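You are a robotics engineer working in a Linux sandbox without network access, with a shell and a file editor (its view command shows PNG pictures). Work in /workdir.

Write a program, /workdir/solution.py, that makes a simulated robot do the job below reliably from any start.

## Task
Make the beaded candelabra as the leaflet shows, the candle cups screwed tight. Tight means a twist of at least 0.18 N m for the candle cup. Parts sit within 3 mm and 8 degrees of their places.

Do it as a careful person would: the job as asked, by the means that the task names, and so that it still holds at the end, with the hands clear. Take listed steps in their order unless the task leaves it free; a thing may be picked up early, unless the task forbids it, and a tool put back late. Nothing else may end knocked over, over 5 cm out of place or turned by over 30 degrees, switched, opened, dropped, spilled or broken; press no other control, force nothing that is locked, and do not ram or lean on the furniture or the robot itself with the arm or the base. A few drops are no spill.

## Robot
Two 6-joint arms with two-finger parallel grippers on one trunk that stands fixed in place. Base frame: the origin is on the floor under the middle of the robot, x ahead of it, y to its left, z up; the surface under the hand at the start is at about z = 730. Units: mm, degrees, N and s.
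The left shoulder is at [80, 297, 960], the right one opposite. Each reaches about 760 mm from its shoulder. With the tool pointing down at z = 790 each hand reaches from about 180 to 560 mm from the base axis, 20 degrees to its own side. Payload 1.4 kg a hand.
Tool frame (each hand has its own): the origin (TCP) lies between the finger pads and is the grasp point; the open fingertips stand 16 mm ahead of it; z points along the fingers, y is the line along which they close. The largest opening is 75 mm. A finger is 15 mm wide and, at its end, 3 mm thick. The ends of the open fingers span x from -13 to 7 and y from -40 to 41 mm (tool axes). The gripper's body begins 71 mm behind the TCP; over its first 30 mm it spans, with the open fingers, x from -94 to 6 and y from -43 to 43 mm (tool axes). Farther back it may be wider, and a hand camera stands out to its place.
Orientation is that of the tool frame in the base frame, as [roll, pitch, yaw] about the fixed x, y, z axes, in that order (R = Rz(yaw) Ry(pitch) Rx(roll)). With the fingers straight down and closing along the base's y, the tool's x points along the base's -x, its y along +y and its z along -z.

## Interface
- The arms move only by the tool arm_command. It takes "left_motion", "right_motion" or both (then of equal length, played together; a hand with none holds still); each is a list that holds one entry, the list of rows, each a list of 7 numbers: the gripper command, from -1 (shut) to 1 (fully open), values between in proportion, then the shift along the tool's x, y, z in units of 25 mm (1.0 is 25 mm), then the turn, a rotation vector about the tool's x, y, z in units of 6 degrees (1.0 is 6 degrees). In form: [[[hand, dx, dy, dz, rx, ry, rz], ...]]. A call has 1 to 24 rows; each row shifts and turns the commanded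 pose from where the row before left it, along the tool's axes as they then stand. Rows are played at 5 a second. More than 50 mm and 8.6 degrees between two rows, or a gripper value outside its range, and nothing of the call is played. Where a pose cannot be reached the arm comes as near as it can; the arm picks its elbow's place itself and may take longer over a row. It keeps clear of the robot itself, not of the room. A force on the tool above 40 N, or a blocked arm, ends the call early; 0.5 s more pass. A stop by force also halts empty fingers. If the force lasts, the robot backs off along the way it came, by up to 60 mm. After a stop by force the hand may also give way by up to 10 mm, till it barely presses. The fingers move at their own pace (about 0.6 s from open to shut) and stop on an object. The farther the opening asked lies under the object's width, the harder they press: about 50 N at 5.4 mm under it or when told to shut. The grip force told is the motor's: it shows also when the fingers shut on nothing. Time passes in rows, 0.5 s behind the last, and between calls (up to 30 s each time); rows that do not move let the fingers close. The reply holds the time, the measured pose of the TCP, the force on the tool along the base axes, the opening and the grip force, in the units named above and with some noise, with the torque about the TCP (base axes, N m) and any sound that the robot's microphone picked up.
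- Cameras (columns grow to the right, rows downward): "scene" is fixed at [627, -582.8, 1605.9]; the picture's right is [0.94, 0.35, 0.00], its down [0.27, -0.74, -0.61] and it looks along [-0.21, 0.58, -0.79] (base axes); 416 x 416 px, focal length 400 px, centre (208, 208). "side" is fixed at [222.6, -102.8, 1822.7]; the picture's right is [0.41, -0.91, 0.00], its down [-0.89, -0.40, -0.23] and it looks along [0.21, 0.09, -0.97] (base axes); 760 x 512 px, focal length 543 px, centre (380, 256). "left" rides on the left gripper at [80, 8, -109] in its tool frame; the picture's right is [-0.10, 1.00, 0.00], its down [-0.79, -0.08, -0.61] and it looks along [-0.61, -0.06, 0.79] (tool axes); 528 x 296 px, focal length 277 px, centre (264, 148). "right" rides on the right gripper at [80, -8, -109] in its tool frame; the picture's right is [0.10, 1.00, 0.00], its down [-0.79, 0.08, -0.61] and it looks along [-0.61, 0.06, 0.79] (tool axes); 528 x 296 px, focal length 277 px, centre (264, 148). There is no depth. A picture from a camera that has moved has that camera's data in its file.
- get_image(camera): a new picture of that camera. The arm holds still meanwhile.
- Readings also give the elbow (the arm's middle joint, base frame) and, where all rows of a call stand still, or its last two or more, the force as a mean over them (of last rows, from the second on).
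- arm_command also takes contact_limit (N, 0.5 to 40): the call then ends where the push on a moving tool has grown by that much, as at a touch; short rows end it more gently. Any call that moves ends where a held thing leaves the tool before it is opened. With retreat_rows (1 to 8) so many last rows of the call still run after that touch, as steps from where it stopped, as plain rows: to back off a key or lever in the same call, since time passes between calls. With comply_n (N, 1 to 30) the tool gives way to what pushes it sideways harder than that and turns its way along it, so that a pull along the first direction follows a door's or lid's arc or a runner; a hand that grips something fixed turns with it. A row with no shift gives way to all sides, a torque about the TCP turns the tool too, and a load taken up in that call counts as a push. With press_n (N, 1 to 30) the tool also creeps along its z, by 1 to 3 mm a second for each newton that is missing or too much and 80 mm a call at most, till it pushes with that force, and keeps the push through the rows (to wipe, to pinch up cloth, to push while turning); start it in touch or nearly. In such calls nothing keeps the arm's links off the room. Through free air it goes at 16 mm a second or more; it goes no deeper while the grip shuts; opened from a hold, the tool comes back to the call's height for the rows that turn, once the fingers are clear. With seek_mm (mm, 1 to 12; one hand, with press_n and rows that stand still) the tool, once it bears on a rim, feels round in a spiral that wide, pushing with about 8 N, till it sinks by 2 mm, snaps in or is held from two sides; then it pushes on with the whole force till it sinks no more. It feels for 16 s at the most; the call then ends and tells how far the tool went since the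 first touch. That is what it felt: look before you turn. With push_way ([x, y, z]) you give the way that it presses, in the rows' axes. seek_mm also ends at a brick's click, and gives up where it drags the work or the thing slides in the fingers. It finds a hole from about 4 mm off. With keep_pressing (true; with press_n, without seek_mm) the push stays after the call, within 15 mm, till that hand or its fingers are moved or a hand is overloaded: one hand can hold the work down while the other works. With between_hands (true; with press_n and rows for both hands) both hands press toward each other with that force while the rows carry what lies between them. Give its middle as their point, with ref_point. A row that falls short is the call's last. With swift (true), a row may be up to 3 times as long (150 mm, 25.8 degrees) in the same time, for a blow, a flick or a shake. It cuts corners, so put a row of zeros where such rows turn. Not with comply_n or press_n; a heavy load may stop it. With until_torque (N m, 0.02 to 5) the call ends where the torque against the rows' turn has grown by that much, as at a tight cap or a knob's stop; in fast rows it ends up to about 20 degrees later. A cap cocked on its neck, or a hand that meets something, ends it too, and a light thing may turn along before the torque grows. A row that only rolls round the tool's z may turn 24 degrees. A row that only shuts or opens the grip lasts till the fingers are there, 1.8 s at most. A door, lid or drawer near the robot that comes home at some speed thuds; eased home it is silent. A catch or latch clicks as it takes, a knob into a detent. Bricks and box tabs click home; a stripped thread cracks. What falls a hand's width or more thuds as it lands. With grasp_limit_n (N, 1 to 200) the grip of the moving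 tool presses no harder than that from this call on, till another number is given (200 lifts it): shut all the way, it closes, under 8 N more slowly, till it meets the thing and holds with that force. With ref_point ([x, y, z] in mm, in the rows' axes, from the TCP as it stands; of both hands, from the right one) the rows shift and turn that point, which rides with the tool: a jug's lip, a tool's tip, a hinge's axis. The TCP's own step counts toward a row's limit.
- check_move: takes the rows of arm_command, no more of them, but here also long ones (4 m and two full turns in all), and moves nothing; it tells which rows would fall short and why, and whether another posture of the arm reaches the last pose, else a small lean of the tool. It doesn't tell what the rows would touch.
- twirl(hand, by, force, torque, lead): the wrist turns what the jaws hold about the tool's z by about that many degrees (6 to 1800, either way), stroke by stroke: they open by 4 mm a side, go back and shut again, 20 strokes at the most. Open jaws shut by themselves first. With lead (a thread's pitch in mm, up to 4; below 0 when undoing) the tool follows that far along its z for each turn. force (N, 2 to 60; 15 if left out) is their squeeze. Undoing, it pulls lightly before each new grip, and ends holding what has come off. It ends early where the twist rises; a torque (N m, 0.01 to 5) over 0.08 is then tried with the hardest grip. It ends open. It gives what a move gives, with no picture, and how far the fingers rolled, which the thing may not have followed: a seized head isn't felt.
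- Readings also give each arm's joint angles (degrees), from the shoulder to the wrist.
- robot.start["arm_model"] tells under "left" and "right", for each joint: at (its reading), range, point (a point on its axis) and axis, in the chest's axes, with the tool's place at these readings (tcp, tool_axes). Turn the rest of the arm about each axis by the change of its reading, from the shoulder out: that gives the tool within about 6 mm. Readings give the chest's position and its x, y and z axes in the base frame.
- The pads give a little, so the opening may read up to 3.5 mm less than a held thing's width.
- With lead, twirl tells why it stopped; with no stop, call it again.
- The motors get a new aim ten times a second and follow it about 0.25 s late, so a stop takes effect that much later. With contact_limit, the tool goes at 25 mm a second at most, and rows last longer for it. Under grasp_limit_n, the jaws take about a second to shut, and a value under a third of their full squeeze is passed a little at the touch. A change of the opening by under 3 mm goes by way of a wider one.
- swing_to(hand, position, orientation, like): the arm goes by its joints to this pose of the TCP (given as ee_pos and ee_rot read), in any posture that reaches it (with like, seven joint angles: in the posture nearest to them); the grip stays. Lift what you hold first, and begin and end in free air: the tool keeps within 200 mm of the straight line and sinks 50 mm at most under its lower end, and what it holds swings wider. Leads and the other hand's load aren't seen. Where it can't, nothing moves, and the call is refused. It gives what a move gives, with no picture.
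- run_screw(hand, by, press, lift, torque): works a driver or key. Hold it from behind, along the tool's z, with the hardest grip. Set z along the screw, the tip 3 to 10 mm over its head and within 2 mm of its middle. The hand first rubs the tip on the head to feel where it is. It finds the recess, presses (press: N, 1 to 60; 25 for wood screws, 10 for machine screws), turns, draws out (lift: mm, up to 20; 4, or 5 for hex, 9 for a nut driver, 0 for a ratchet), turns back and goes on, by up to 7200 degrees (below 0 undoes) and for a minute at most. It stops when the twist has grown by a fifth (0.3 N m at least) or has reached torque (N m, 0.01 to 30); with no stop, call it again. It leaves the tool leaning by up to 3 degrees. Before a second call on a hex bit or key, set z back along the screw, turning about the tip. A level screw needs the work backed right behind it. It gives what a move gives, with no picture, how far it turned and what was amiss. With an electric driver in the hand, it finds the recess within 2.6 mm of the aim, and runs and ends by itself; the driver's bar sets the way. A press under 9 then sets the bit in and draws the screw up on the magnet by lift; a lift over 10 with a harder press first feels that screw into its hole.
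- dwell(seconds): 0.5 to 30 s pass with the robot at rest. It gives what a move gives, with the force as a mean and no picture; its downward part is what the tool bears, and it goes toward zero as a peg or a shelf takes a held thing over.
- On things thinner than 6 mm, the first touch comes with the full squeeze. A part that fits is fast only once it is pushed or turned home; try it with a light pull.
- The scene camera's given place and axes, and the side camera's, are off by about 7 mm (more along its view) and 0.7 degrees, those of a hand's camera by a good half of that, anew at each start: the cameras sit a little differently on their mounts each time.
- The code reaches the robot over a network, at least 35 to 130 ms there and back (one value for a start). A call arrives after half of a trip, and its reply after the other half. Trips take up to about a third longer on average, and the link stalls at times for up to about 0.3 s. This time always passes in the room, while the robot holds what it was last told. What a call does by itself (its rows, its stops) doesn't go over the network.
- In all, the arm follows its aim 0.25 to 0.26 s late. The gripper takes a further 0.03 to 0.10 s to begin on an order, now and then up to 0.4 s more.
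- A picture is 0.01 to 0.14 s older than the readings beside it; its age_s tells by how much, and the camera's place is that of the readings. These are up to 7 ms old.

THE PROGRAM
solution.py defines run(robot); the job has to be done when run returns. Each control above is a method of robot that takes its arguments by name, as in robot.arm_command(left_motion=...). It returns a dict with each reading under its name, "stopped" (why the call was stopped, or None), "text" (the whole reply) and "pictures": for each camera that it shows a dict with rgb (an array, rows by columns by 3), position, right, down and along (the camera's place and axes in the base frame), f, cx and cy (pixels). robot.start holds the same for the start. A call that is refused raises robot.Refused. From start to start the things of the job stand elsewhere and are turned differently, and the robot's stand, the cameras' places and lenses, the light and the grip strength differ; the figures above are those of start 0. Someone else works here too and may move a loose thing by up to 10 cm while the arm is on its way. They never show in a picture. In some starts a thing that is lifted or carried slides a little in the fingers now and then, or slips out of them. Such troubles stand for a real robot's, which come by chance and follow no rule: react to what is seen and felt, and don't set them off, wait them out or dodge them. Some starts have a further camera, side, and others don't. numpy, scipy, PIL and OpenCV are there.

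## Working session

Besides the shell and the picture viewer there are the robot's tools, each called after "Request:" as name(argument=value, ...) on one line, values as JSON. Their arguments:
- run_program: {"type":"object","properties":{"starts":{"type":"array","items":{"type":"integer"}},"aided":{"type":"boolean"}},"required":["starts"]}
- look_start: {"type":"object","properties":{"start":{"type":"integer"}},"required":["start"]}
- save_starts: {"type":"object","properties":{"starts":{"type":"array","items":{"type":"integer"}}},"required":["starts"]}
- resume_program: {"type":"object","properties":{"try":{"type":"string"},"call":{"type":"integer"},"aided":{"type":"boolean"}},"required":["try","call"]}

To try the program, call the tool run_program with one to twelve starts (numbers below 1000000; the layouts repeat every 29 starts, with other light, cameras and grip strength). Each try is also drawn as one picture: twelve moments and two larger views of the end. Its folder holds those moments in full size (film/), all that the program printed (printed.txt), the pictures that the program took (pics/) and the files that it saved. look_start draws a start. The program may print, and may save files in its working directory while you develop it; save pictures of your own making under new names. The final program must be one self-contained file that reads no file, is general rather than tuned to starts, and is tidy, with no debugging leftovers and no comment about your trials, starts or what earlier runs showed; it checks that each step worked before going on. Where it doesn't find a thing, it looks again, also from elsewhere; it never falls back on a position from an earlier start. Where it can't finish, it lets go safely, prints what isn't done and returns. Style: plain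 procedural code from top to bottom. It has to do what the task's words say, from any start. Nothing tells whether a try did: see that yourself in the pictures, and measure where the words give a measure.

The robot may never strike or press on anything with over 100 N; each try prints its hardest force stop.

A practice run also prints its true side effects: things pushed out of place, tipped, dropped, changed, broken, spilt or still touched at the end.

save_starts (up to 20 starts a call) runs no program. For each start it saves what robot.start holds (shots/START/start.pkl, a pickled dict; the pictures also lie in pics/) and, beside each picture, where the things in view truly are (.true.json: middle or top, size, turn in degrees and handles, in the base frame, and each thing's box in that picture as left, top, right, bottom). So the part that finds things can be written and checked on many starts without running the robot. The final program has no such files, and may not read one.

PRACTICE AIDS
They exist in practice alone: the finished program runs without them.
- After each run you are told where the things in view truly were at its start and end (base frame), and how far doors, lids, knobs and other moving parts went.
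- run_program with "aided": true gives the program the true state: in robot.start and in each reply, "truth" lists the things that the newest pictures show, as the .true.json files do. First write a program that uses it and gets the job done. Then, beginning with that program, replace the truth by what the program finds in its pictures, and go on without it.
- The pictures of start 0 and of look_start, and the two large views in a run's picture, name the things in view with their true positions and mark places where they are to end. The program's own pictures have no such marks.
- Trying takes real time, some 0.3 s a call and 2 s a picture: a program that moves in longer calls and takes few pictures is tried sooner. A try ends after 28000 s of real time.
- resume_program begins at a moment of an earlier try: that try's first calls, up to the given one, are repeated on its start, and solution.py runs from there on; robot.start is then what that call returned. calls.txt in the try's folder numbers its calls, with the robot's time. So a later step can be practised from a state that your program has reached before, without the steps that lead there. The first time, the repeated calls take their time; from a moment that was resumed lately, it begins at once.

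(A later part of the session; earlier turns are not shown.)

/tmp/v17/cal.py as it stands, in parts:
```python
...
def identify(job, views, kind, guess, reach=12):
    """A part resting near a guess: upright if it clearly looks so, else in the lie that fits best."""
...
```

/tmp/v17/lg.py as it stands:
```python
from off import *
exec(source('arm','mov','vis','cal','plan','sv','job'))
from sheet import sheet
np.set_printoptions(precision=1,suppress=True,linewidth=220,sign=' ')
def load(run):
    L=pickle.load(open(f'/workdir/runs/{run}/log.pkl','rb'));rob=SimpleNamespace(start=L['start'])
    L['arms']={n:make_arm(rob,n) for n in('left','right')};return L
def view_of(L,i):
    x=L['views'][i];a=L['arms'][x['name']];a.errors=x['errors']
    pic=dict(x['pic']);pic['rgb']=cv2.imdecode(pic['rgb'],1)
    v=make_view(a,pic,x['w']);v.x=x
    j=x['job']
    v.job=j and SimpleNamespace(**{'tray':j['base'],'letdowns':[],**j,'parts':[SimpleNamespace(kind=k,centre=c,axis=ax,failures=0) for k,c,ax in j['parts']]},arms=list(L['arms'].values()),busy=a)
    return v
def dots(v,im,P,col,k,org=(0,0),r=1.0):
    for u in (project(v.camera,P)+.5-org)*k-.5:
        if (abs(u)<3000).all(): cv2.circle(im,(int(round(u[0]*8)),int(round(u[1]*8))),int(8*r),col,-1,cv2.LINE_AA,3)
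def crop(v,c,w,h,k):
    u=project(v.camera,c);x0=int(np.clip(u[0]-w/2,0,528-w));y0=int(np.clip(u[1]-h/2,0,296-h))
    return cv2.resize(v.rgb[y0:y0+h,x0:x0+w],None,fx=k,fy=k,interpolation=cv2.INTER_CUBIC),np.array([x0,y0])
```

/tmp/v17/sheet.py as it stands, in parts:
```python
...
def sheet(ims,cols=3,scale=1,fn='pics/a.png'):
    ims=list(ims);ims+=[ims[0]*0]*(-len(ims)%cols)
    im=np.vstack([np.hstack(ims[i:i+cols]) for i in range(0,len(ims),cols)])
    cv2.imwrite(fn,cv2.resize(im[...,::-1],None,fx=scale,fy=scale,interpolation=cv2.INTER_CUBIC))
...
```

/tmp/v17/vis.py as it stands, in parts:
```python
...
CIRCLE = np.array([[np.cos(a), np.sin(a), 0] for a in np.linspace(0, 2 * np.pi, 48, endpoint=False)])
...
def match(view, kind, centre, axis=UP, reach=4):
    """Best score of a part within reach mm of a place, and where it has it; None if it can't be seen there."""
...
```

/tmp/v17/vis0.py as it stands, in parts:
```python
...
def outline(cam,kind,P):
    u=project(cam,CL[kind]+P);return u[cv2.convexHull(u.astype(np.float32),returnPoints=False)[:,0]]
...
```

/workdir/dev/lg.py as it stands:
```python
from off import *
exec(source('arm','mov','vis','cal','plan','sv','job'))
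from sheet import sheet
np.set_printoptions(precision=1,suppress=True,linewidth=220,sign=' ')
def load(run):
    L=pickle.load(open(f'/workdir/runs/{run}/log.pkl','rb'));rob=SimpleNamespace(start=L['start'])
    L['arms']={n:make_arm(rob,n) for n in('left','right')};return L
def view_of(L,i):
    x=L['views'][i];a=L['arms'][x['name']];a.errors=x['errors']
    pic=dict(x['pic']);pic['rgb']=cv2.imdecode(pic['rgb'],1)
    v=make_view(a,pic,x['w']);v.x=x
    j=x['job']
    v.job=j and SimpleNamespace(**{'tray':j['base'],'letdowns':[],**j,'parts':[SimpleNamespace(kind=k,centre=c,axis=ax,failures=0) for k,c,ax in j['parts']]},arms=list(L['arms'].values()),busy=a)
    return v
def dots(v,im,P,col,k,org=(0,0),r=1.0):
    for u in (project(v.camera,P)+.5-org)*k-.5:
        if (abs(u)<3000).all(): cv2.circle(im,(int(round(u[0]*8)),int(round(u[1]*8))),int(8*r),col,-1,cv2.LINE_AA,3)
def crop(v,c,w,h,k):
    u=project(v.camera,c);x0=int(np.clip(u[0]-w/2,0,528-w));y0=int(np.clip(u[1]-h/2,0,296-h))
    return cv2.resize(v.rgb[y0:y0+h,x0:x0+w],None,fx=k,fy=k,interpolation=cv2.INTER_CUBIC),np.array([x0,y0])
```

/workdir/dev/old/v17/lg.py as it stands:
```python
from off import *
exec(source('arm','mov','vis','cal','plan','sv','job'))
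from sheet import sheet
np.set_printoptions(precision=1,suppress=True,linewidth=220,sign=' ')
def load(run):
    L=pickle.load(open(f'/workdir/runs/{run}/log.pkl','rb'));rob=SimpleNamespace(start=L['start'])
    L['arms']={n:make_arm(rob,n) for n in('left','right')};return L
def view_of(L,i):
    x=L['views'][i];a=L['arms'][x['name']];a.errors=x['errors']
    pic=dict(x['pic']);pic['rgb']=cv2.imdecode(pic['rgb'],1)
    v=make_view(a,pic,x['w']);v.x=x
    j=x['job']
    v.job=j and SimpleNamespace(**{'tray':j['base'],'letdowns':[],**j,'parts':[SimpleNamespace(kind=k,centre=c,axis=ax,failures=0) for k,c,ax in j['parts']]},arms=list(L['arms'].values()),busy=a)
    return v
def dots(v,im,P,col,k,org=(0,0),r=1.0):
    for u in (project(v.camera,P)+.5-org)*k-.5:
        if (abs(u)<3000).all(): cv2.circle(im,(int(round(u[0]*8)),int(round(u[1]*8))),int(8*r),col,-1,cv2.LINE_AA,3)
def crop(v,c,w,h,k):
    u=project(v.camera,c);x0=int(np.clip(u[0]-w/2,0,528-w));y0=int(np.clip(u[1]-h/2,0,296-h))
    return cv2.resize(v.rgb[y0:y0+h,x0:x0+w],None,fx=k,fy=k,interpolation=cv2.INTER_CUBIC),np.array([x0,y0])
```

```bash
cd /workdir; grep -v TEXT runs/023_start110/out.txt | sed -n '326,380p' | cut -c1-200; cat dev/w33.py; sed -n '/^def identify/,/^def find_parts/p' dev/cal.py
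```

```text
1147.3 #765 PLAN cup () right [ 349.6   10.1  743. ] h450 t32 lift 0 cost 16.4 onto None
1150.8 #767  look v164 0.74 moved [-1.5  0.  -0.5] axis [-1.  -0.3  0. ] 
1155.9 #772  close v165 True [-0.1 -3.4 -1.2]  elbow 116
1159.2 #775  take None [(38.0, 5.4)]
1159.2 #775 PLAN cup (0,) None
1159.2 #775 PLAN cup () right [ 348.2   10.1  742.4] h15 t47 lift 0 cost 4.0 onto None
1163.6 #778  look v166 0.83 moved [-3.3  3.4 -0.5] axis [ 1.   0.3  0. ] 
1167.5 #781  close v167 True [-6.1 -1.4  2.9]  elbow 129
1171.9 #784  take [ 4.9 -0.   0.1] w 26.4 [(27.1, 9.5), (26.4, 50.2)]
1171.9 #785  held v168 0.84 [ 11.3   3.1   4.1] lean [ 53.4  14.1] 
1171.9 #785 PUT (array([ 329.3,   12.1,  746.6]), 108, array([ 0. , -0.1, -1. ]))
1177.2 #788  held v169 0.83 [ 8.4  3.5  4.8] lean [-13.2  -8.8] 
1177.2 #789  held v170 0.83 [ 8.1  3.5  5.2] lean [-13.5  -8.8] 
1177.2 #789 PUT (array([ 356.6,    1.7,  759.2]), 46, array([ 0.3,  0.7, -0.6]))
1180.8 #791  held v171 0.82 [ 10.    1.3   5.6] lean [ 16.3  40.1] 
1187.3 #795 PLAN cup (0,) None
1187.3 #795 PLAN cup () left [349.1  -1.6 751.6] h337 t38 lift 0 cost 16.6 onto None
1195.0 #799  look v172 0.78 moved [-5.1 -3.7 -8.5] axis [-0.7 -0.7  0. ] 
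1195.0 #799  take None []
1195.0 #799 PLAN cup (0,) None
1195.0 #799 PLAN cup () right [344.1  -5.2 743.1] h45 t47 lift 0 cost 1.4 onto None
1202.5 #802  look v173 0.91 moved [-3.8 -2.1  1.1] axis [-0.7 -0.7  0. ] 
1206.3 #805  close v174 True [-0.3  0.5  0.7]  elbow 142
1210.7 #808  take [-1.   0.  10.3] w 26.4 [(27.1, 8.9), (26.7, 50.8)]
1210.7 #809  held v175 1.00 [-0.8  0.1 12.8] lean [-40.4 -40.5] 
1210.7 #809 PUT (array([307.7, -17.7, 758.4]), 108, array([ 0., -0.,  1.]))
1215.7 #812  held v176 1.07 [-1.  -0.2 12.7] lean [-0.2 -1.8] 
1222.1 #816 PLAN cup (0,) right [313.2 -25.4 748. ] h47 t32 lift 0 cost 0.2 onto 27
1226.6 #819  look v177 1.00 moved [-0.2 -0.6 -1.6] axis [ 0.  0.  1.] 
1230.3 #822  close v178 True [ 0.5 -0.2 -0.1]  elbow 133
1234.9 #825  take [ 5.  -0.  11.8] w 26.7 [(27.4, 8.8), (26.7, 48.8)]
1239.6 #829  held v179 1.00 [  3.7   0.3  11.6] lean [ 1.8  1.7] 
1239.6 #829  rod 0.58 [ 0.8  0.3  0. ] hl [ 0.9 -0.1  0. ]
1246.3 #833   stop feel_for_tip<thread stopped in row 3 (right hand): the force on the tool changed by as much as was asked; the comma p [530.8 -56.7 920.4] F [-0.4, -0.4, 1.5] w 26.7
1246.3 #833  FEEL cup True [ 0.7  0.9 -6.9] F [-0.4, -0.4, 1.5]
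1249.4 #834  stroke t32 to -29 at -28 [ 0.1 -0.9  2.6] F [-1.1, -2.3, 2.3] M [-0.28, 0.31, 0.04] 26.7
1255.9 #839  base v180 x1 0.52 [532.  -57.   -1.6] [ 1.  -1.5 -1.5]
1255.9 #839  seen v180 0.81 5.8 
1257.9 #841  cup v181 (array([ 1.9, -0.1,  4.2]), array([ 1.7, -0.9,  1.2]))
1264.1 #844  cup v182 (array([ 0.9, -0.2,  4.7]), array([-0.1,  1. ,  0.5]))
1273.6 #848  stroke t38 to -37 at -36 [ 1.2 -0.1  1.7] F [-2.5, -0.4, 0.5] M [-0.25, 0.19, 0.02] 25.7
1282.4 #852  cup v183 (array([ 1.1, -1.1,  4.1]), array([-0.9, -0.2, -0.6]))
1291.8 #856  stroke t38 to -37 at -36 [ 0.9  0.8  1.6] F [-3.2, -2.2, -1.0] M [-0.48, 0.11, 0.08] 26.7
1300.1 #860  cup v184 (array([ 0.8, -0.9,  3.7]), array([ 0.2,  0.2, -0.4]))
1309.4 #864  stroke t38 to -37 at -35 [ 0.6  0.5  1.1] F [-3.2, -2.8, 0.1] M [-0.29, 0.27, 0.08] 25.7
1317.8 #868  cup v185 (array([ 1.1, -2.1,  3.2]), array([-1.2, -0.2, -0.5]))
1326.8 #872  stroke t38 to -37 at -35 [ 0.3  1.7  2.2] F [-2.3, 0.7, 0.1] M [-0.48, 0.18, 0.05] 26.7
1335.4 #876  cup v186 (array([ 1.1, -1.7,  3. ]), array([ 0.4,  0. , -0.2]))
1344.7 #880  stroke t38 to -37 at -35 [-0.1  1.9  2.1] F [5.9, 6.7, 2.3] M [-0.76, 0.25, 0.05] 25.7
1353.4 #884  cup v187 (array([ 0.4, -1.5,  3. ]), array([ 0.2,  0.6,  0. ]))
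1362.5 #888  stroke t38 to -37 at -35 [-0.8  1.8  0.1] F [-2.4, 0.0, -0.1] M [-0.64, 0.21, 0.07] 26.7
1370.9 #892  cup v188 (array([ 1. , -2.7,  2.3]), array([-1.1, -0.6, -0.7]))
1380.0 #896  stroke t38 to -37 at -36 [-0.6  2.8  0.7] F [-2.7, -2.3, 0.4] M [-0.37, 0.17, 0.08] 25.7
1388.2 #900  cup v189 (array([ 1.1, -2.8,  2.3]), array([-0.1, -0. ,  0. ]))
1397.2 #904  stroke t38 to -37 at -35 [-1.   2.4  1.8] F [-1.8, 0.9, 0.6] M [-0.76, 0.26, 0.07] 26.7
from lg import *
ims=[]
def add(run,i,k):
    L=load(run);v=view_of(L,i);aim=v.tool[0]+15*ahead_of(v.tool[1])-30*UP
    T=[t for t in v.x['truth'] if NAME.get(t['name'][:4])==k];t=min(T,key=lambda t:np.linalg.norm(t['centre']-aim))
    c=np.array(t['centre']);s=identify(v.job,[v],k,c+[-3,1,0])
    im,org=crop(v,c,130,90,3)
    if s:
        for (P,W),col in zip(outline(v.camera,k,s.sightings[0].centre,s.axis),((255,0,255),(0,255,255))): dots(v,im,P[::2],col,3,org)
        print(i,s.score,s.centre-c,s.sightings[0].centre-c,np.linalg.eigvalsh(s.sightings[0].information),v.camera[0]-c,v.q)
    im=im[::-1,::-1].copy();cv2.putText(im,f"{i} {t['tilt']} {k}",(3,14),0,.5,(255,0,255),1);ims.append(im)
for a in sys.argv[2:]:
    run,idx=a.split(':')
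    for i in idx.split(','): add(run,int(i),sys.argv[1])
sheet(ims,3,1)
def identify(job, views, kind, guess, reach=12):
    """A part resting near a guess: upright if it clearly looks so, else in the lie that fits best."""
    floor, step = ground(job, guess)
    at_step = step < SHAPES[kind].radius + 5

    def resting(place, axis, radius):
        middle = np.append(place[:2], floor + rest_height(kind, axis))
        return examine(views, kind, middle, axis, radius, 4 if at_step else 0.5)

    def best_of(place, axes):
        parts = [resting(place, axis, 6) for axis in axes]
        return max((part for part in parts if part), key=lambda part: part.score, default=upright)

    upright = resting(guess, UP, reach)
    if upright is None or upright.score < 0.25:
        return None
    brass = SHAPES[kind].colour == "brass"
    leans = [20] * bool(at_step) + [45, 68] * (kind in ROUND)
    axes = [turn(lean * way) @ UP for lean in leans for way in CIRCLE[::4]]
    axes += list(CIRCLE[:48 if brass else 24:2]) + [-UP] * brass
    views = [s.view for s in upright.sightings[:3]]
    if kind in ROUND:
        axes += [hole_axis(s.view, kind, s.centre) for s in upright.sightings[:3]]
    best = best_of(upright.centre, axes)
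    for step in (8, 4) * (kind in ROUND):
        best = best_of(best.centre, turn(step * np.vstack([np.zeros(3), np.eye(3), -np.eye(3)])) @ best.axis)
    return best if best.score > best_of(upright.centre, [UP]).score + 0.05 and lean_of(kind, best.axis) > 13 else upright


def find_base(views):
    """Place and yaw of the slate base, or None."""
    grid, slate = from_above(views, "slate", BASE_TOP)
    brass = cv2.GaussianBlur(from_above(views, "brass", COLLAR_TOP)[1], (0, 0), 2)
    pad = np.mgrid[-48:49, -48:49].transpose(1, 2, 0) * 3.0
    best = (0, None)
    for yaw in range(-48, 49, 3):
        local = pad @ about(2, yaw)[:2, :2]
        rods = sum(np.linalg.norm(local - [0, rod * ROD_SPACING], axis=-1) < 7 for rod in ROD_TIP)
        slab = (np.abs(local) < BASE).all(-1)
        score = cv2.filter2D(slate, -1, slab / slab.sum()) + cv2.filter2D(brass, -1, rods / rods.sum())
        if score.max() > best[0]:
            best = (score.max(), np.append(grid.reshape(-1, 3)[score.argmax(), :2], yaw))
    return best[1] if best[0] > 0.5 else None


def find_leaflet(views, base):
    """Front, right and left end of the leaflet's foot in the candelabra's frame; if unseen, all behind the tray."""
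    grid, white = from_above(views, "white", TABLE + 3)
    local = off_base(base, grid)
    paper = (white > 0.55) & (local[..., 0] > TRAY[0]) & (np.abs(local[..., 1]) < TRAY[1] + 100)
    paper = cv2.morphologyEx(paper.astype(np.uint8), cv2.MORPH_OPEN, np.ones((3, 3)))
    count, labels, stats, _ = cv2.connectedComponentsWithStats(paper)
    if count < 2 or stats[1:, cv2.CC_STAT_AREA].max() < 300:
        return np.array([TRAY[0] + 20, -TRAY[1] / 2, TRAY[1] / 2])
    sheet = local[labels == 1 + stats[1:, cv2.CC_STAT_AREA].argmax()]
    foot = sheet[sheet[:, 0] < sheet[:, 0].min() + 45]
    return np.array([foot[:, 0].min(), foot[:, 1].min(), foot[:, 1].max()])


def vacant(job, place):
    """Whether a further part could lie here: off the leaflet, the rods and the known parts."""
    x, y, _ = off_base(job.tray, place)
    front, right, left = job.leaflet
    taken = [part.centre for part in job.parts] + [rod_point(job.base, rod, 0) for rod in ROD_TIP]
    return not (x > front and right < y < left) and all(np.hypot(*(place - other)[:2]) > 19 for other in taken)


def letdowns(job, place):
    """How often the hand has come here for a part in vain."""
    return sum(np.linalg.norm(place - other) < 12 for other in job.letdowns)


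def find_parts(job, views, wanted, any_lie=False):
```

```bash
cd /workdir/dev; sed -n '90,330p' vis.py
```

```text
    """Points and directions of the outer edge of these hulls, as far as no cover hides it."""
    flat = [project(camera, hull) for hull in [*hulls, *covers]]
    pieces = []
    for index, hull in enumerate(hulls):
        points, ways = along_polygon(np.vstack([hull, hull[:1]]), 48)
        pixels, shown = project(camera, points), np.ones(len(points), bool)
        for other in flat[:index] + flat[index + 1:]:
            shown &= ~inside_hull(other, pixels, -0.7)
        pieces.append((points[shown], ways[shown]))
    return [np.concatenate(column) for column in zip(*pieces)]


def outline(camera, kind, centre, axis=UP):
    """Points and directions of a part's silhouette, then the same for the marks on its face."""
    form = SHAPES[kind]
    if form.colour != "brass" and axis @ (camera[0] - centre) < 0:
        axis = -axis
    ring = CIRCLE @ frame_of(axis).T
    marks = [(np.zeros((0, 3)), np.zeros((0, 3)))]
    for r, z in form.marks:
        sight = camera[0] - centre - z * axis
        if sight @ axis / np.linalg.norm(sight) > (0.15 if z > 0 else 0.45):
            marks.append(along_polygon(centre + z * axis + r * np.vstack([ring, ring[:1]]), 16))
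    return (silhouette(camera, hulls_of(camera, form.solids, centre, axis)),
            [np.concatenate(column) for column in zip(*marks)])


# ---------------------------------------------------------------- pictures

def hand_camera(arm):
    """The hand's camera in its tool frame."""
    return arm.mount[0] + arm.errors[20:23], arm.mount[1] @ turn(arm.errors[23:26])


def finger_points(points, opening, side):
    return (points + [0, opening / 2, 0]) * [1, side, 1]


def blot(view, pixels):
    """Leave the convex patch around these pixels out of all matching."""
    cv2.fillConvexPoly(view.free, cv2.convexHull(np.round(pixels).astype(np.int32)), 0)


def settle_view(view):
    """Bring a view's camera and the mask of the gripper up to the arm's newest calibration."""
    arm = view.arm
    view.camera = camera_pose(arm, view.q, arm.errors)
    view.tool = true_pose(arm, view.q, arm.errors)
    view.free = np.ones(view.rgb.shape[:2], np.float32)
    for side, solid in itertools.product((1, -1), (FINGER, SLIDE)):
        blot(view, project(hand_camera(arm), finger_points(solid, view.opening, side)))
    view.free = cv2.erode(view.free, np.ones((3, 3)))


def slopes_of(image):
    """Products of a picture's colour gradients, from which the slope in any direction follows."""
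    contrast = (image - 0.5 * image.mean(2, keepdims=True)) / np.median(image[:110])
    dx, dy = (cv2.Scharr(contrast, cv2.CV_32F, *order) / 32 for order in ((1, 0), (0, 1)))
    return np.dstack([(dx * dx).sum(2), (dx * dy).sum(2), (dy * dy).sum(2)])


def make_view(arm, picture, opening):
    """A hand camera's picture, with its colours reckoned against the grey of the fingers."""
    place, axes = given_camera(picture)
    R = axes @ arm.mount[1].T
    view = SimpleNamespace(arm=arm, q=inverse(arm, place - R @ arm.mount[0], R), rgb=picture["rgb"], opening=opening)
    settle_view(view)
    smooth = cv2.GaussianBlur(view.rgb.astype(np.float32), (0, 0), 0.7)
    log = np.log(smooth + 8)
    tone = np.dstack([log[..., 0] - log[..., 1], log[..., 1] - log[..., 2], log.mean(2)])
    grey = tone[cv2.dilate(view.free, np.ones((11, 11))) == 0]
    view.tone = tone - np.median(grey[grey[:, 2] < np.percentile(grey[:, 2], 75)], 0)
    view.slopes = slopes_of(smooth)
    return view


def take_view(arm):
    picture = arm.robot.get_image(camera=arm.name)["pictures"][arm.name]
    return make_view(arm, picture, width(arm))


def likeness(tone, colour):
    """From 0 to 1, how well tones (log red/green, log green/blue, log brightness) fit a colour."""
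    a, b, light = np.moveaxis(tone, -1, 0)
    margins = {
        "blue": lambda: [(-a - b - 0.3) / 0.2, (-b - 0.15) / 0.15],
        "green": lambda: [(-a - 0.2) / 0.15, (b - 0.05) / 0.15],
        "red": lambda: [(a - 0.33) / 0.2, (0.3 * a - b) / 0.15],
        "orange": lambda: [(a - 0.28) / 0.12, (b - 0.38) / 0.15, (2.6 * a - 0.05 - b) / 0.2, (b - 0.6 * a) / 0.15],
        "white": lambda: [(0.06 - b) / 0.08, (b + 0.12) / 0.1, (light - 0.6) / 0.3],
        "pale": lambda: [(light - 2 * np.abs(b + 0.1) - 0.7) / 1.6],
        "brass": lambda: [(b - 2.2 * a - 0.1) / 0.2, (a + 0.1) / 0.1, (b - 0.2) / 0.15],
        "slate": lambda: [(0.03 - b) / 0.06, (b + 0.25) / 0.1, (0.9 - light) / 0.2],
    }[colour]()
    return np.clip(0.5 + np.min(margins, 0), 0, 1)


def sample(image, pixels):
    flat = pixels.reshape(len(pixels), -1, 2).astype(np.float32)
    return cv2.remap(image, flat, None, cv2.INTER_LINEAR).reshape(pixels.shape[:-1] + image.shape[2:])


def drawn(camera, points, ways):
    """Pixels of edge points and the edge's normals there."""
    pixels = project(camera, points)
    along = project(camera, points + 0.01 * ways) - pixels
    return pixels, along[:, ::-1] * [1, -1] / (np.linalg.norm(along, axis=1, keepdims=True) + 1e-12)


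def edge_strength(view, pixels, normals):
    """Slope of the picture across and along edges with these normals; pixels is (edge, place, 2)."""
    xx, xy, yy = np.moveaxis(sample(view.slopes, pixels), -1, 0)
    nx, ny = normals[:, :1], normals[:, 1:]
    across = np.maximum(xx * nx * nx + 2 * xy * nx * ny + yy * ny * ny, 0)
    return np.sqrt(across), np.sqrt(np.maximum(xx + yy - across, 0))


def edge_score(view, pixels, normals, seen=1.0):
    across, along = edge_strength(view, pixels, normals)
    weight = seen * np.ones_like(across)
    return (weight * (across - along) / (across + along + 0.02)).sum(0) / (weight.sum(0) + 2)


def shifts_within(reach):
    steps = np.arange(-np.ceil(reach), np.ceil(reach) + 1)
    grid = np.stack(np.meshgrid(steps, steps), -1).reshape(-1, 2)
    return grid[np.linalg.norm(grid, axis=1) <= reach + 0.5]


def shifted(view, centre, shift):
    """The place at the same depth that shows this many pixels away."""
    depth = (centre - view.camera[0]) @ view.camera[1][:, 2]
    return centre + view.camera[1][:, :2] @ shift * depth / FOCAL


def darkness(view, kind, rims):
    """How much darker than the face round it a bead's hole shows; rims is (point on the hole's rim, place, 2)."""
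    middle, (scale, share) = rims.mean(0), (2, 30) if kind == "white" else (1.8, 0)
    face, hole = (sample(view.tone, middle + size * (rims - middle))[..., 2] for size in (scale, 0.3))
    return (np.percentile(face, share, axis=0) - hole.mean(0)) * sample(view.free, rims).min(0)


def hole_axis(view, kind, centre):
    """The axis of a bead at this place that puts its hole on the darkest spot."""
    toward = (view.camera[0] - centre) / np.linalg.norm(view.camera[0] - centre)
    frames = frame_of(toward) @ turn(np.pad(3 * shifts_within(25), ((0, 0), (0, 1))))
    rims = centre + np.einsum("nij,pj->pni", frames, HOLE_RADIUS * CIRCLE[::3] + SHAPES[kind].half * UP)
    return frames[darkness(view, kind, project(view.camera, rims)).argmax(), :, 2]


def match(view, kind, centre, axis=UP, reach=4):
    """Best score of a part within reach mm of a place, and where it has it; None if it can't be seen there."""
    middle, depth = project(view.camera, centre), (centre - view.camera[0]) @ view.camera[1][:, 2]
    if depth < 60 or (np.abs(middle - PRINCIPAL) > PRINCIPAL).any():
        return None
    edge, marks = outline(view.camera, kind, centre, axis)
    pixels, normals = drawn(view.camera, *edge)
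    shifts = shifts_within(reach * FOCAL / depth)
    seen = sample(view.free, pixels[:, None] + shifts)
    if seen.mean() < 0.5:
        return None
    score = edge_score(view, pixels[:, None] + shifts, normals, seen)
    face = score / 2
    if len(marks[0]):
        spots, across = drawn(view.camera, *marks)
        spots = spots[:, None] + shifts
        face = edge_score(view, spots, across, sample(view.free, spots))
    score = 0.75 * score + 0.25 * face
    # White is too like the tray's colour to count for much, so there the dark hole counts the more.
    hole_weight, *weights = (0.3, 0.15, 0.1, -0.15) if kind == "white" else (0.15, 0.3, 0.2, -0.5)
    if SHAPES[kind].colour != "brass" and len(marks[0]):
        score += hole_weight * np.clip(darkness(view, kind, spots) / 0.5, 0, 1)
    size = np.linalg.norm(pixels - middle, axis=1).mean()
    bands = (pixels - 0.2 * size * normals, (pixels + middle) / 2, pixels + (2 + 0.1 * size) * normals)
    for sign, band in zip(weights, bands):
        spots = band[::2, None] + shifts
        seen = sample(view.free, spots)
        score += sign * (seen * likeness(sample(view.tone, spots), SHAPES[kind].colour)).sum(0) / (seen.sum(0) + 1)
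    best = np.argmax(score)
    return score[best], shifted(view, centre, shifts[best])


def edge_offsets(view, pixels, normals, reach):
    """How far along its normal each edge point truly lies, and how much that can be trusted."""
    steps = np.arange(-reach, reach + 0.01, 0.25)
    across, along = edge_strength(view, pixels[:, None] + steps[:, None] * normals[:, None], normals)
    strength = np.maximum(across - 0.7 * along, 0)
    peak = np.argmax(strength * np.exp(-(steps / reach) ** 2), 1)
    top = strength[np.arange(len(peak)), peak]
    weight = np.maximum(strength - 0.6 * top[:, None], 0) * (np.abs(steps - steps[peak][:, None]) < 1.6)
    return (weight * steps).sum(1) / (weight.sum(1) + 1e-9), top / (top + 0.03)


def slides(points, directions=np.eye(3)):
    """How points move for 1 mm along each direction."""
    return directions[:, None] + 0 * points


def spins(points, pivot, axes=np.eye(3)):
    """How points move for 1 degree about each axis."""
    return np.cross(np.radians(axes)[:, None], points - pivot)


def fit_edges(view, points, ways, motions, spread):
    """Least-squares amounts of some motions that lay edge points on the picture's edges,
    and the information matrix of the picture about those amounts."""
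    amounts, prior = np.zeros(len(motions)), np.diag(1 / np.square(spread))
    for reach in (3, 2, 2):
        moved = points + np.tensordot(amounts, motions, 1)
        pixels, normals = drawn(view.camera, moved, ways)
        slope = np.einsum("mpd,pd->pm", project(view.camera, moved + 0.1 * motions) - pixels, normals) / 0.1
        offsets, trust = edge_offsets(view, pixels, normals, reach)
        trust *= sample(view.free, pixels[:, None])[:, 0]
        step = np.zeros(len(motions))
        for scale in (3, 1, 0.6, 0.6):
            weight = trust / (1 + ((offsets - slope @ step) / scale) ** 2)
            information = slope.T * weight @ slope
            step = np.linalg.solve(information + prior, slope.T @ (weight * offsets) - prior @ amounts)
        amounts += step
    return amounts, information


def sighting(view, kind, centre, axis=UP, reach=4):
    """A part as one view shows it near a place: score, middle, and the information about that middle."""
    found = match(view, kind, centre, axis, reach)
    if found is None:
        return None
    score, centre = found
    points, ways = outline(view.camera, kind, centre, axis)[0]
    step, information = fit_edges(view, points, ways, slides(points), [15, 15, 15])
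    return SimpleNamespace(view=view, kind=kind, score=score, centre=centre + step, information=information,
                           pixel=project(view.camera, centre + step))
```

```bash
cd /workdir/dev; cat > w53.py <<'EOF'
from lg import *
ims=[]
def add(run,i,k,c):
    L=load(run);v=view_of(L,i);c=np.array(c,float)
    s=identify(v.job,[v],k,c)
    im,org=crop(v,c,150,110,3)
    if s:
        for (P,W),col in zip(outline(v.camera,k,s.sightings[0].centre,s.axis),((255,0,255),(0,255,255))): dots(v,im,P[::2],col,3,org)
        print(i,round(s.score,2),s.centre,s.axis)
    res=[]
    for ax in CIRCLE[::2]:
        m=match(v,k,np.append(c[:2],743),ax,20)
        if m: res.append((round(m[0],2),m[1].round().tolist(),round(np.degrees(np.arctan2(ax[1],ax[0])))))
    print('   ',sorted(res,reverse=True)[:4])
    im=im[::-1,::-1].copy();cv2.putText(im,f"{i} {k}",(3,14),0,.5,(255,0,255),1);ims.append(im)
for i,c in ((145,(331.6,41.8,743)),(154,(332.5,40,743)),(155,(320.3,44.6,743)),(156,(333.9,40.5,743)),(160,(349.3,1.9,743)),(164,(349.6,10.1,743)),(166,(348.2,10.1,742)),(172,(349,-1.6,751)),(173,(344,-5,743))):
    add('023_start110',i,'cup',c)
sheet(ims,3,1)
EOF
python3 w53.py; cat sheet.py
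```

```text
145 0.46 [ 323.6   28.7  742.9] [ 0.3  1.   0. ]
    [(np.float64(0.8), [335.0, 41.0, 742.0], 165), (np.float64(0.77), [333.0, 40.0, 740.0], 180), (np.float64(0.66), [335.0, 41.0, 741.0], 150), (np.float64(0.61), [335.0, 40.0, 739.0], -165)]
154 0.71 [ 321.1   44.3  743.1] [ 1.  -0.3  0. ]
    [(np.float64(0.9), [333.0, 41.0, 744.0], 165), (np.float64(0.68), [331.0, 41.0, 739.0], -15), (np.float64(0.66), [333.0, 43.0, 743.0], 180), (np.float64(0.59), [331.0, 39.0, 740.0], 150)]
155 0.88 [ 334.    40.5  743. ] [-1.   0.3  0. ]
    [(np.float64(0.84), [334.0, 41.0, 744.0], 165), (np.float64(0.57), [334.0, 38.0, 744.0], 180), (np.float64(0.51), [333.0, 37.0, 744.0], -15), (np.float64(0.5), [332.0, 41.0, 744.0], 0)]
156 0.81 [ 332.5   37.   742.5] [-1.  0.  0.]
    [(np.float64(0.81), [333.0, 40.0, 740.0], 180), (np.float64(0.79), [334.0, 40.0, 742.0], 165), (np.float64(0.73), [334.0, 40.0, 742.0], 150), (np.float64(0.68), [334.0, 40.0, 739.0], -165)]
    [(np.float64(0.72), [347.0, 3.0, 739.0], -165), (np.float64(0.67), [348.0, 3.0, 739.0], 180), (np.float64(0.59), [346.0, 4.0, 737.0], 165), (np.float64(0.54), [347.0, 3.0, 737.0], -150)]
164 0.74 [ 348.1    9.5  742.9] [-1.  -0.3  0. ]
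    [(np.float64(0.81), [348.0, 10.0, 743.0], -165), (np.float64(0.79), [349.0, 10.0, 744.0], 180), (np.float64(0.56), [350.0, 11.0, 744.0], 165), (np.float64(0.56), [350.0, 10.0, 744.0], -150)]
166 0.83 [ 342.6   12.9  742.9] [ 1.   0.3  0. ]
    [(np.float64(0.85), [348.0, 11.0, 745.0], 180), (np.float64(0.84), [347.0, 14.0, 746.0], -165), (np.float64(0.81), [347.0, 14.0, 742.0], 15), (np.float64(0.8), [347.0, 16.0, 745.0], -150)]
172 0.78 [343.4  -5.3 743.1] [-0.7 -0.7  0. ]
    [(np.float64(0.85), [346.0, -6.0, 741.0], -135), (np.float64(0.73), [346.0, -6.0, 741.0], -150), (np.float64(0.51), [347.0, -4.0, 739.0], -165), (np.float64(0.5), [344.0, -13.0, 745.0], 150)]
173 0.91 [340.1  -7.3 743.4] [-0.7 -0.7  0. ]
    [(np.float64(0.87), [344.0, -5.0, 743.0], -135), (np.float64(0.82), [344.0, -5.0, 742.0], -150), (np.float64(0.77), [341.0, -3.0, 733.0], 60), (np.float64(0.77), [341.0, -3.0, 733.0], 45)]
import pickle,cv2,numpy as np,sys
def sheet(ims,cols=3,scale=1,fn='pics/a.png'):
    ims=list(ims);ims+=[ims[0]*0]*(-len(ims)%cols)
    im=np.vstack([np.hstack(ims[i:i+cols]) for i in range(0,len(ims),cols)])
    cv2.imwrite(fn,cv2.resize(im[...,::-1],None,fx=scale,fy=scale,interpolation=cv2.INTER_CUBIC))
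def log(run): return pickle.load(open(f'runs/{run}/log.pkl','rb'))
```

View /workdir/dev/pics/a.png

```text
The path /workdir/dev/pics/a.png does not exist. Please provide a valid path.
```

```bash
cd /workdir; ls pics dev/pics 2>&1 | head; cat dev/off.py
```

```text
ls: cannot access 'dev/pics': No such file or directory
pics:
a.png
b.png
import sys;sys.path.insert(0,'dev')
import pickle,time,os,common
def source(*names): return ''.join(open(f'/workdir/dev/{n}.py').read() for n in names)
NAME={'blue':'blue','gree':'green','red ':'red','oran':'orange','whit':'white','drip':'dish','cand':'cup'}
S009=(1,3,5,6,11,15,16,18,21,27,31,36)
def load9(s,G):
    from types import SimpleNamespace
    import numpy as np
    L=pickle.load(open(f'/workdir/runs/009_start{s}/log.pkl','rb'));rob=SimpleNamespace(start=L[-1]['start'])
    A={n:G['make_arm'](rob,n) for n in('left','right')}
    V=[G['make_view'](A[x['name']],x['pic'],75) for x in L[:-1]]
    T=[(NAME[x['name'][:4]],np.array(x['centre']),x['tilt']) for x in common.load(s)[1]]
    return list(A.values()),V,T
def draw(G,view,items,im=None):
    import cv2,numpy as np
    im=view.rgb.copy() if im is None else im;k=im.shape[1]/528
    for kind,c,*ax in items:
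        if (c-view.camera[0])@view.camera[1][:,2]<60: continue
        for (P,W),col in zip(G['outline'](view.camera,kind,c,*ax),((255,0,255),(0,255,255))):
            for u in (G['project'](view.camera,P)+.5)*k-.5:
                if (abs(u)<3000).all(): cv2.circle(im,(int(round(u[0]*8)),int(round(u[1]*8))),int(3*k),col,-1,cv2.LINE_AA,3)
    return im
```

View /workdir/pics/a.png

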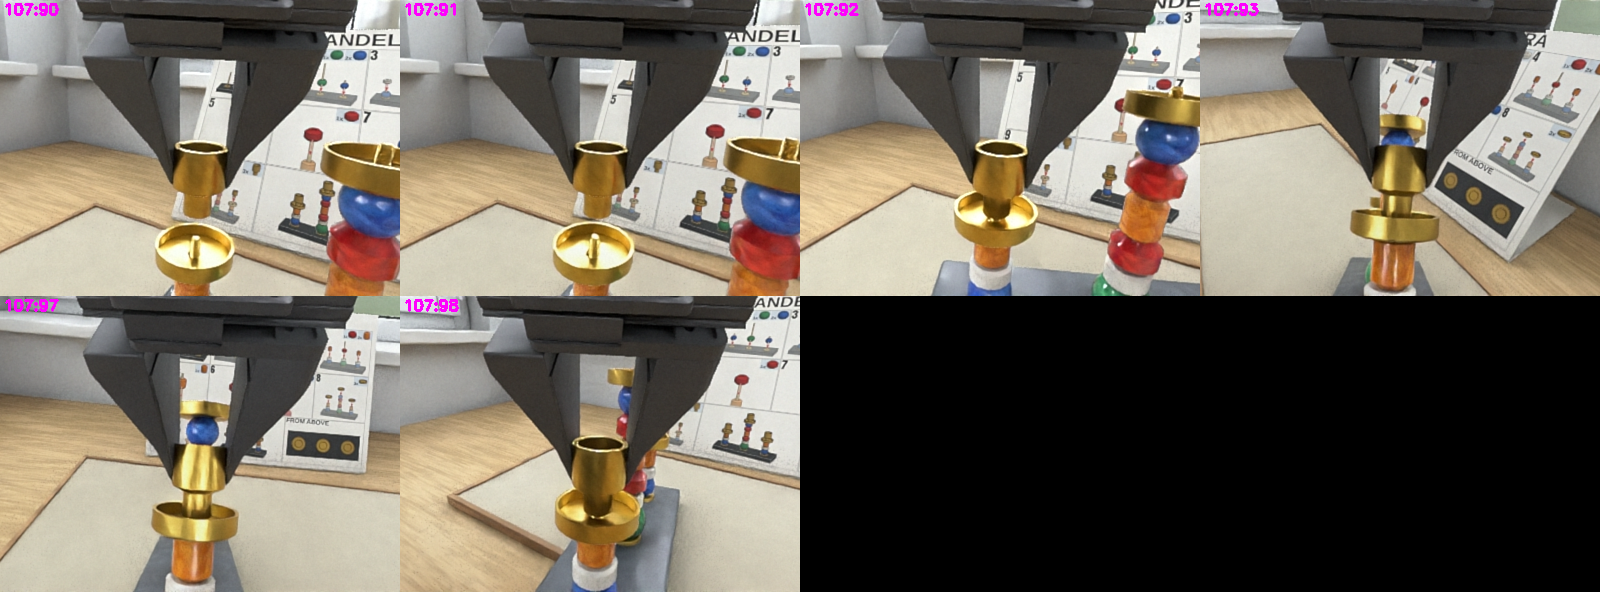

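```bash
cd /workdir; python3 dev/w53.py >/dev/null
```

```text
(no output)
```

View /workdir/pics/a.png

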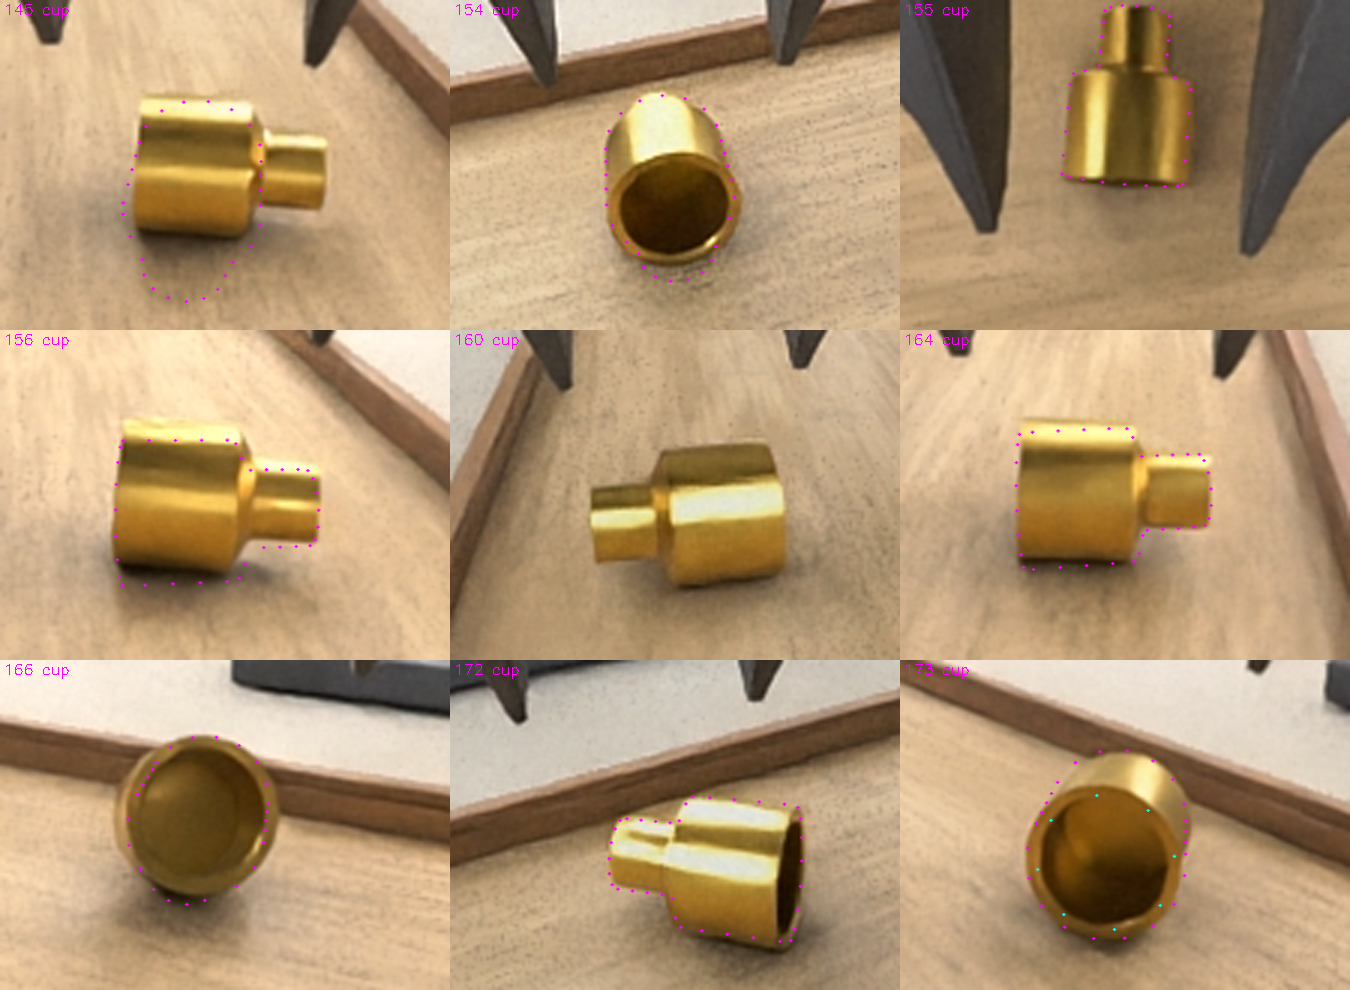

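```bash
cd /workdir/dev; grep -n "identify(" *.py | grep -v "^w\|^t\|^x"; sed -n '/^def examine/,/^def identify/p' cal.py;  sed -n '/^def find_parts/,$p' cal.py
```

```text
cal.py:94:def identify(job, views, kind, guess, reach=12):
cal.py:172:            part = identify(job, views, kind, guess) if any_lie else examine(views, kind, guess)
sv.py:109:    seen = identify(job, [take_view(arm)], part.kind, part.centre)
def examine(views, kind, guess, axis=UP, reach=12, slack=6):
    """A part of this kind as the views show it within reach mm of a guess whose height is good to slack mm."""
    centre = guess
    for radius in (reach, 3):
        seen = [sighting(view, kind, centre, axis, radius)
                for view in views if np.linalg.norm(centre - view.camera[0]) < 520]
        seen = sorted((s for s in seen if s), key=lambda s: -s.score)
        if not seen:
            return None
        good = [s for s in seen if s.score > 0.7 * seen[0].score] or seen[:1]
        centre = fuse(good, guess, [50, 50, slack])
    score = np.mean([s.score for s in seen[:len(seen) // 2 + 1]])
    return SimpleNamespace(kind=kind, centre=centre, axis=axis, sightings=good, score=score, slack=5, rod=None,
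                           failures=0)


def identify(job, views, kind, guess, reach=12):
def find_parts(job, views, wanted, any_lie=False):
    """Add to the job's loose parts up to the wanted numbers of each kind, the surest first."""
    floor, found = ground(job, GRID)[0], []
    for kind, count in wanted.items():
        places = [guess for guess in guesses(views, kind, floor)[:60] if vacant(job, guess)]
        for guess in places[:count + {"white": 16, "dish": 9, "cup": 9}.get(kind, 3)]:
            part = identify(job, views, kind, guess) if any_lie else examine(views, kind, guess)
            if part:
                part.score -= 0.15 * letdowns(job, part.centre) + 0.1 * (len(part.sightings) == 1)
                found += [part] * bool(part.score > 0.5)
    wanted = dict(wanted)
    for part in sorted(found, key=lambda part: -part.score):
        if wanted[part.kind] and vacant(job, part.centre):
            job.parts.append(part)
            wanted[part.kind] -= 1


# ---------------------------------------------------------------- calibration

FINGERTIP = np.array([6.0, 1, 15])
FINGER_RIM = np.array([[6, 12.5, -28], [6, 7, -10], [6, 2, 15], [6, 0, 15], [-5, 0, 15], [-25, 0, -13]], float)


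def find_fingertips(arm, views):
    """Pixels of the two open fingertips, which stand still while all behind them blurs."""
    still = np.mean([view.rgb for view in views], 0).astype(np.float32)
    view = SimpleNamespace(camera=hand_camera(arm), slopes=slopes_of(cv2.GaussianBlur(still, (0, 0), 0.7)),
                           free=np.ones(still.shape[:2], np.float32))
    tips = []
    for side in (1, -1):
        points, ways = along_polygon(finger_points(FINGER_RIM, 75, side), 60)
        pixels, normals = drawn(view.camera, points, ways)
        tip = finger_points(FINGERTIP, 75, side)
        shifts = shifts_within(28)
        move = shifted(view, tip, shifts[np.argmax(edge_score(view, pixels[:, None] + shifts, normals))]) - tip
        across = view.camera[1].T[:2]
        step = fit_edges(view, points + move, ways, slides(points, across), [3, 3])[0]
        tips.append(project(view.camera, tip + move + step @ across))
    return np.array(tips)


def adjust(arms, marks, base=None):
    """Fit both arms' errors, the marks' places and the base to all sightings of the marks."""
    seen = [(index, s) for index, mark in enumerate(marks) for s in mark.sightings]
    loose = np.array([mark.rod is None for mark in marks], bool)
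    start = np.array([mark.centre for mark in marks]).reshape(-1, 3)
    slack = np.array([[100, 100, mark.slack] for mark in marks]).reshape(-1, 3)[loose]
    fixed = np.array([[0, mark.rod * ROD_SPACING, mark.centre[2]] for mark in marks if mark.rod is not None])
    tips = np.array([finger_points(FINGERTIP, 75, side) for side in (1, -1)])
    own = [[(index, s) for index, s in seen if s.view.arm is arm] for arm in arms]
    data = [(np.array([index for index, _ in rows], int), np.array([s.view.q for _, s in rows]).reshape(-1, 6),
             np.array([s.pixel for _, s in rows]).reshape(-1, 2)) for rows in own]
    count = len(SPREAD) * len(arms)

    def unpack(x):
        places = start.copy()
        places[loose] += x[count + 3:].reshape(-1, 3)
        if len(fixed):
            places[~loose] = on_base(base + x[count:count + 3], fixed)
        return x[:count].reshape(len(arms), -1) * SPREAD + USUAL, places

    def misfit(x):
        errors, places = unpack(x)
        pixels = []
        for arm, error, (index, q, pixel) in zip(arms, errors, data):
            mount = (arm.mount[0] + error[20:23], arm.mount[1] @ turn(error[23:26]))
            pixels.append(2 * (project(mount, tips) - arm.tips))
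            if len(index):
                p, R = camera_pose(arm, q, error)
                local = np.einsum("ni,nij->nj", places[index] - p, R)
                pixels.append(local[:, :2] / local[:, 2:] * FOCAL + PRINCIPAL - pixel)
        pixels = np.concatenate(pixels).ravel()
        return np.concatenate([pixels / (1 + pixels ** 2 / 2) ** 0.3, x[:count], x[count:count + 3] / 100,
                               (x[count + 3:].reshape(-1, 3) / slack).ravel()])

    first = np.concatenate([(arm.errors - USUAL) / SPREAD for arm in arms] + [np.zeros(3 + 3 * loose.sum())])
    x = least_squares(misfit, first, ftol=1e-4, max_nfev=25).x
    errors, places = unpack(x)
    for arm, error in zip(arms, errors):
        arm.errors = error
    for mark, place in zip(marks, places):
        mark.centre = place
    return None if base is None else base + x[count:count + 3]


def align_wrist(arm, sightings):
    """Search for the wrist's zeros at which this arm's views agree best on where the beads lie."""
    q = np.array([s.view.q for s in sightings])
    ways = np.array([np.append((s.pixel - PRINCIPAL) / FOCAL, 1) for s in sightings])
    heights = np.array([735 + SHAPES[s.kind].half for s in sightings])
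    pairs = np.array([[a.kind == b.kind and a.view is not b.view for a in sightings] for b in sightings])

    def agreement(errors):
        p, R = camera_pose(arm, q, errors)
        way = np.einsum("nij,nj->ni", R, ways)
        places = p + way * ((heights - p[:, 2]) / way[:, 2])[:, None]
        return (pairs / (1 + ((places[:, None] - places) ** 2).sum(-1) / 64)).sum()

    grid = itertools.product(range(-10, 11, 2), range(-6, 7, 2), range(-8, 9, 2))
    arm.errors = max((np.r_[arm.errors[:3], zeros, arm.errors[6:]] for zeros in grid), key=agreement)


def gather(sightings, gap):
    """Group sightings of one kind that point to the same place."""
    marks = []
    for s in sorted(sightings, key=lambda s: -s.information.trace()):
        place = on_level(s.view.camera, s.pixel, 735 + SHAPES[s.kind].half)
        near = [m for m in marks if m.kind == s.kind and np.linalg.norm(m.centre - place) < gap]
        if not near:
            marks.append(SimpleNamespace(kind=s.kind, centre=place, sightings=[s], slack=5, rod=None))
        elif all(other.view is not s.view for other in near[0].sightings):
            near[0].sightings.append(s)
    return [mark for mark in marks if len(mark.sightings) > 1]


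def calibrate(job, views):
    """Learn both arms' errors from their views of the table, and where everything is. False if the base isn't seen."""
    def refit(marks, base=None):
        base = adjust(job.arms, marks, base)
        for view in views:
            settle_view(view)
        return base

    for arm in job.arms:
        arm.tips = find_fingertips(arm, [view for view in views if view.arm is arm])
    refit([])
    beads = [sighting(view, kind, guess, reach=7) for view in views for kind in ("blue", "green", "red", "orange")
             for guess in guesses([view], kind, 735)[:4]]
    beads = [s for s in beads if s and s.score > 0.6]
    for arm in job.arms:
        own = [s for s in beads if s.view.arm is arm]
        if own:
            align_wrist(arm, own)
    for view in views:
        settle_view(view)
    for gap in (25, 15):
        refit(gather(beads, gap))
    base = find_base(views)
    collars = [] if base is None else [examine(views, "collar", rod_point(base, rod, COLLAR_TOP - 1.5)) for rod in ROD_TIP]
    if not collars or not all(collar and collar.score > 0.4 for collar in collars):
        return False
    for rod, collar in zip(ROD_TIP, collars):
        collar.rod, collar.centre[2] = rod, COLLAR_TOP - 1.5
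    job.base, job.tray, job.leaflet, job.parts = base, base, find_leaflet(views, base), []
    find_parts(job, views, NEEDED)
    sure = [part for part in job.parts if part.score > 0.7]
    for part in sure:
        height, step = ground(job, part.centre)
        if step > SHAPES[part.kind].radius + 5:
            part.centre[2], part.slack = height + SHAPES[part.kind].half, 0.5
    job.base = job.tray = refit(sure + collars, base)
    return True
```

```bash
cd /workdir; grep -h "FEEL cup" runs/02[0-3]*/out.txt | awk '{$1="";$2="";print}' | sed 's/\[ */[/' | sort -k3,3 | cut -c1-70 | head -120 | column -c 200; grep -v TEXT runs/023_start107/out.txt | sed -n '/PLAN cup/,$p' | head -30 | cut -c1-200
```

```text
 504.4 #390 PLAN cup (1,) right [ 352.   164.   747.8] h58 t38 lift 0 cost 0.2 onto 22
 510.0 #394  look v88 1.06 moved [ 1.2  0.2 -1.7] axis [ 0.  0.  1.] 
 513.5 #397  close v89 True [ 0.2 -0.3 -0.3]  elbow 87
 517.1 #400  take [ 5.1 -0.  10.9] w 25.6 [(26.4, 9.0), (25.6, 55.3)]
 521.2 #404  held v90 1.06 [ 5.  -0.  10.4] lean [ 0.3 -0.2] 
 521.2 #404  rod 0.50 [-1.8 -0.6  0.7] hl [-1.8  0.1  0.7]
 527.4 #408  FEEL cup False [  2.    0.1 -10.2] F [-3.5, -2.2, 3.7]
 529.7 #411  held v91 1.03 [ 5.2 -0.1  9.7] lean [ 2.3  0.9] 
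 529.7 #411  rod 0.31 [-3.4 -1.6  1. ] hl [-3.7 -0.2  1. ]
 529.7 #411  base v91 x1 0.48 [529.4 -56.6   2. ] [-1.5 -1.5  2. ]
 529.7 #411  rod 0.52 [-1.5  0.   1.3] hl [-1.3  0.6  1.3]
 536.3 #415  FEEL cup False [  1.1   0.4 -10. ] F [1.8, 1.6, 3.8]
 538.8 #418  held v92 0.65 [ 5.3 -0.  10.2] lean [ 6.4 -1.1] 
 538.8 #418  rod 0.02 [ 2.6 -3.   2.8] hl [ 1.2 -3.8  2.8]
 538.8 #418  base v92 x1 0.11 [529.4 -56.6   2. ] [-1.5 -1.5  2. ]
 538.8 #418  rod 0.02 [ 2.6 -3.   2.8] hl [ 1.2 -3.8  2.8]
 549.8 #427  base v93 x4 0.10 [ 763. -154.    0.] [232.1 -98.9  -0. ]
 549.8 #427 REGAIN [529.4 -56.6   2. ] [-1.5 -1.5  2. ]
 549.8 #428  held v97 0.58 [ 8.4 -0.3  8.3] lean [ 26.7   1.8] 
 549.8 #428 PUT (array([349.1,  -0.5, 759.8]), 46, array([ 0.,  0.,  1.]))
 553.6 #429   stop travel<put_down stopped in row 7 (right hand): the force on the tool passed its limit at 40 N (the readings are p [ 375.9   21.4  851.5] F [-4.4, -2.1, 2.4] w 25.6
 554.7 #431  held v98 0.57 [ 7.5 -0.1  6.5] lean [ 6.5  2.4] 
 554.7 #431 PUT (array([ 351.2,    1.4,  757.9]), 46, array([-0.,  0.,  1.]))
 556.2 #432   stop travel<put_down stopped in row 3 (right hand): the force on the tool passed its limit at 41 N (the readings are p [ 350.2    5.1  849.8] F [-3.3, -1.5, 2.2] w 25.6
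 557.4 #434  held v99 0.57 [ 7.4 -0.1  3.5] lean [ 5.9  3.9] 
 557.4 #434 PUT (array([ 352.4,    2.7,  755.5]), 46, array([-0.,  0.,  1.]))
 558.8 #435   stop travel<put_down stopped in row 2 (right hand): the force on the tool passed its limit at 54 N (the readings are p [330.   -2.1 843.6] F [1.0, -0.9, -2.8] w 24.8
 561.4 #437   stop sink<put_down stopped in row 4 (right hand): the force on the tool changed by as much as was asked; the comma p [297.5 -34.2 847. ] F [1.7, 3.0, -7.4] w 24.8
 650.2 #515 SEARCHED [330.   -2.1 739. ] {'cup': 1} [('cup', array([ 320.7, -121.5,  747.9]), array([ 0.,  0.,  1.]), 0.97)]
 650.2 #515 PLAN cup (1,) left [ 320.7 -121.5  747.9] h-58 t32 lift 0 cost 0.2 onto -31bash: column: command not found
```

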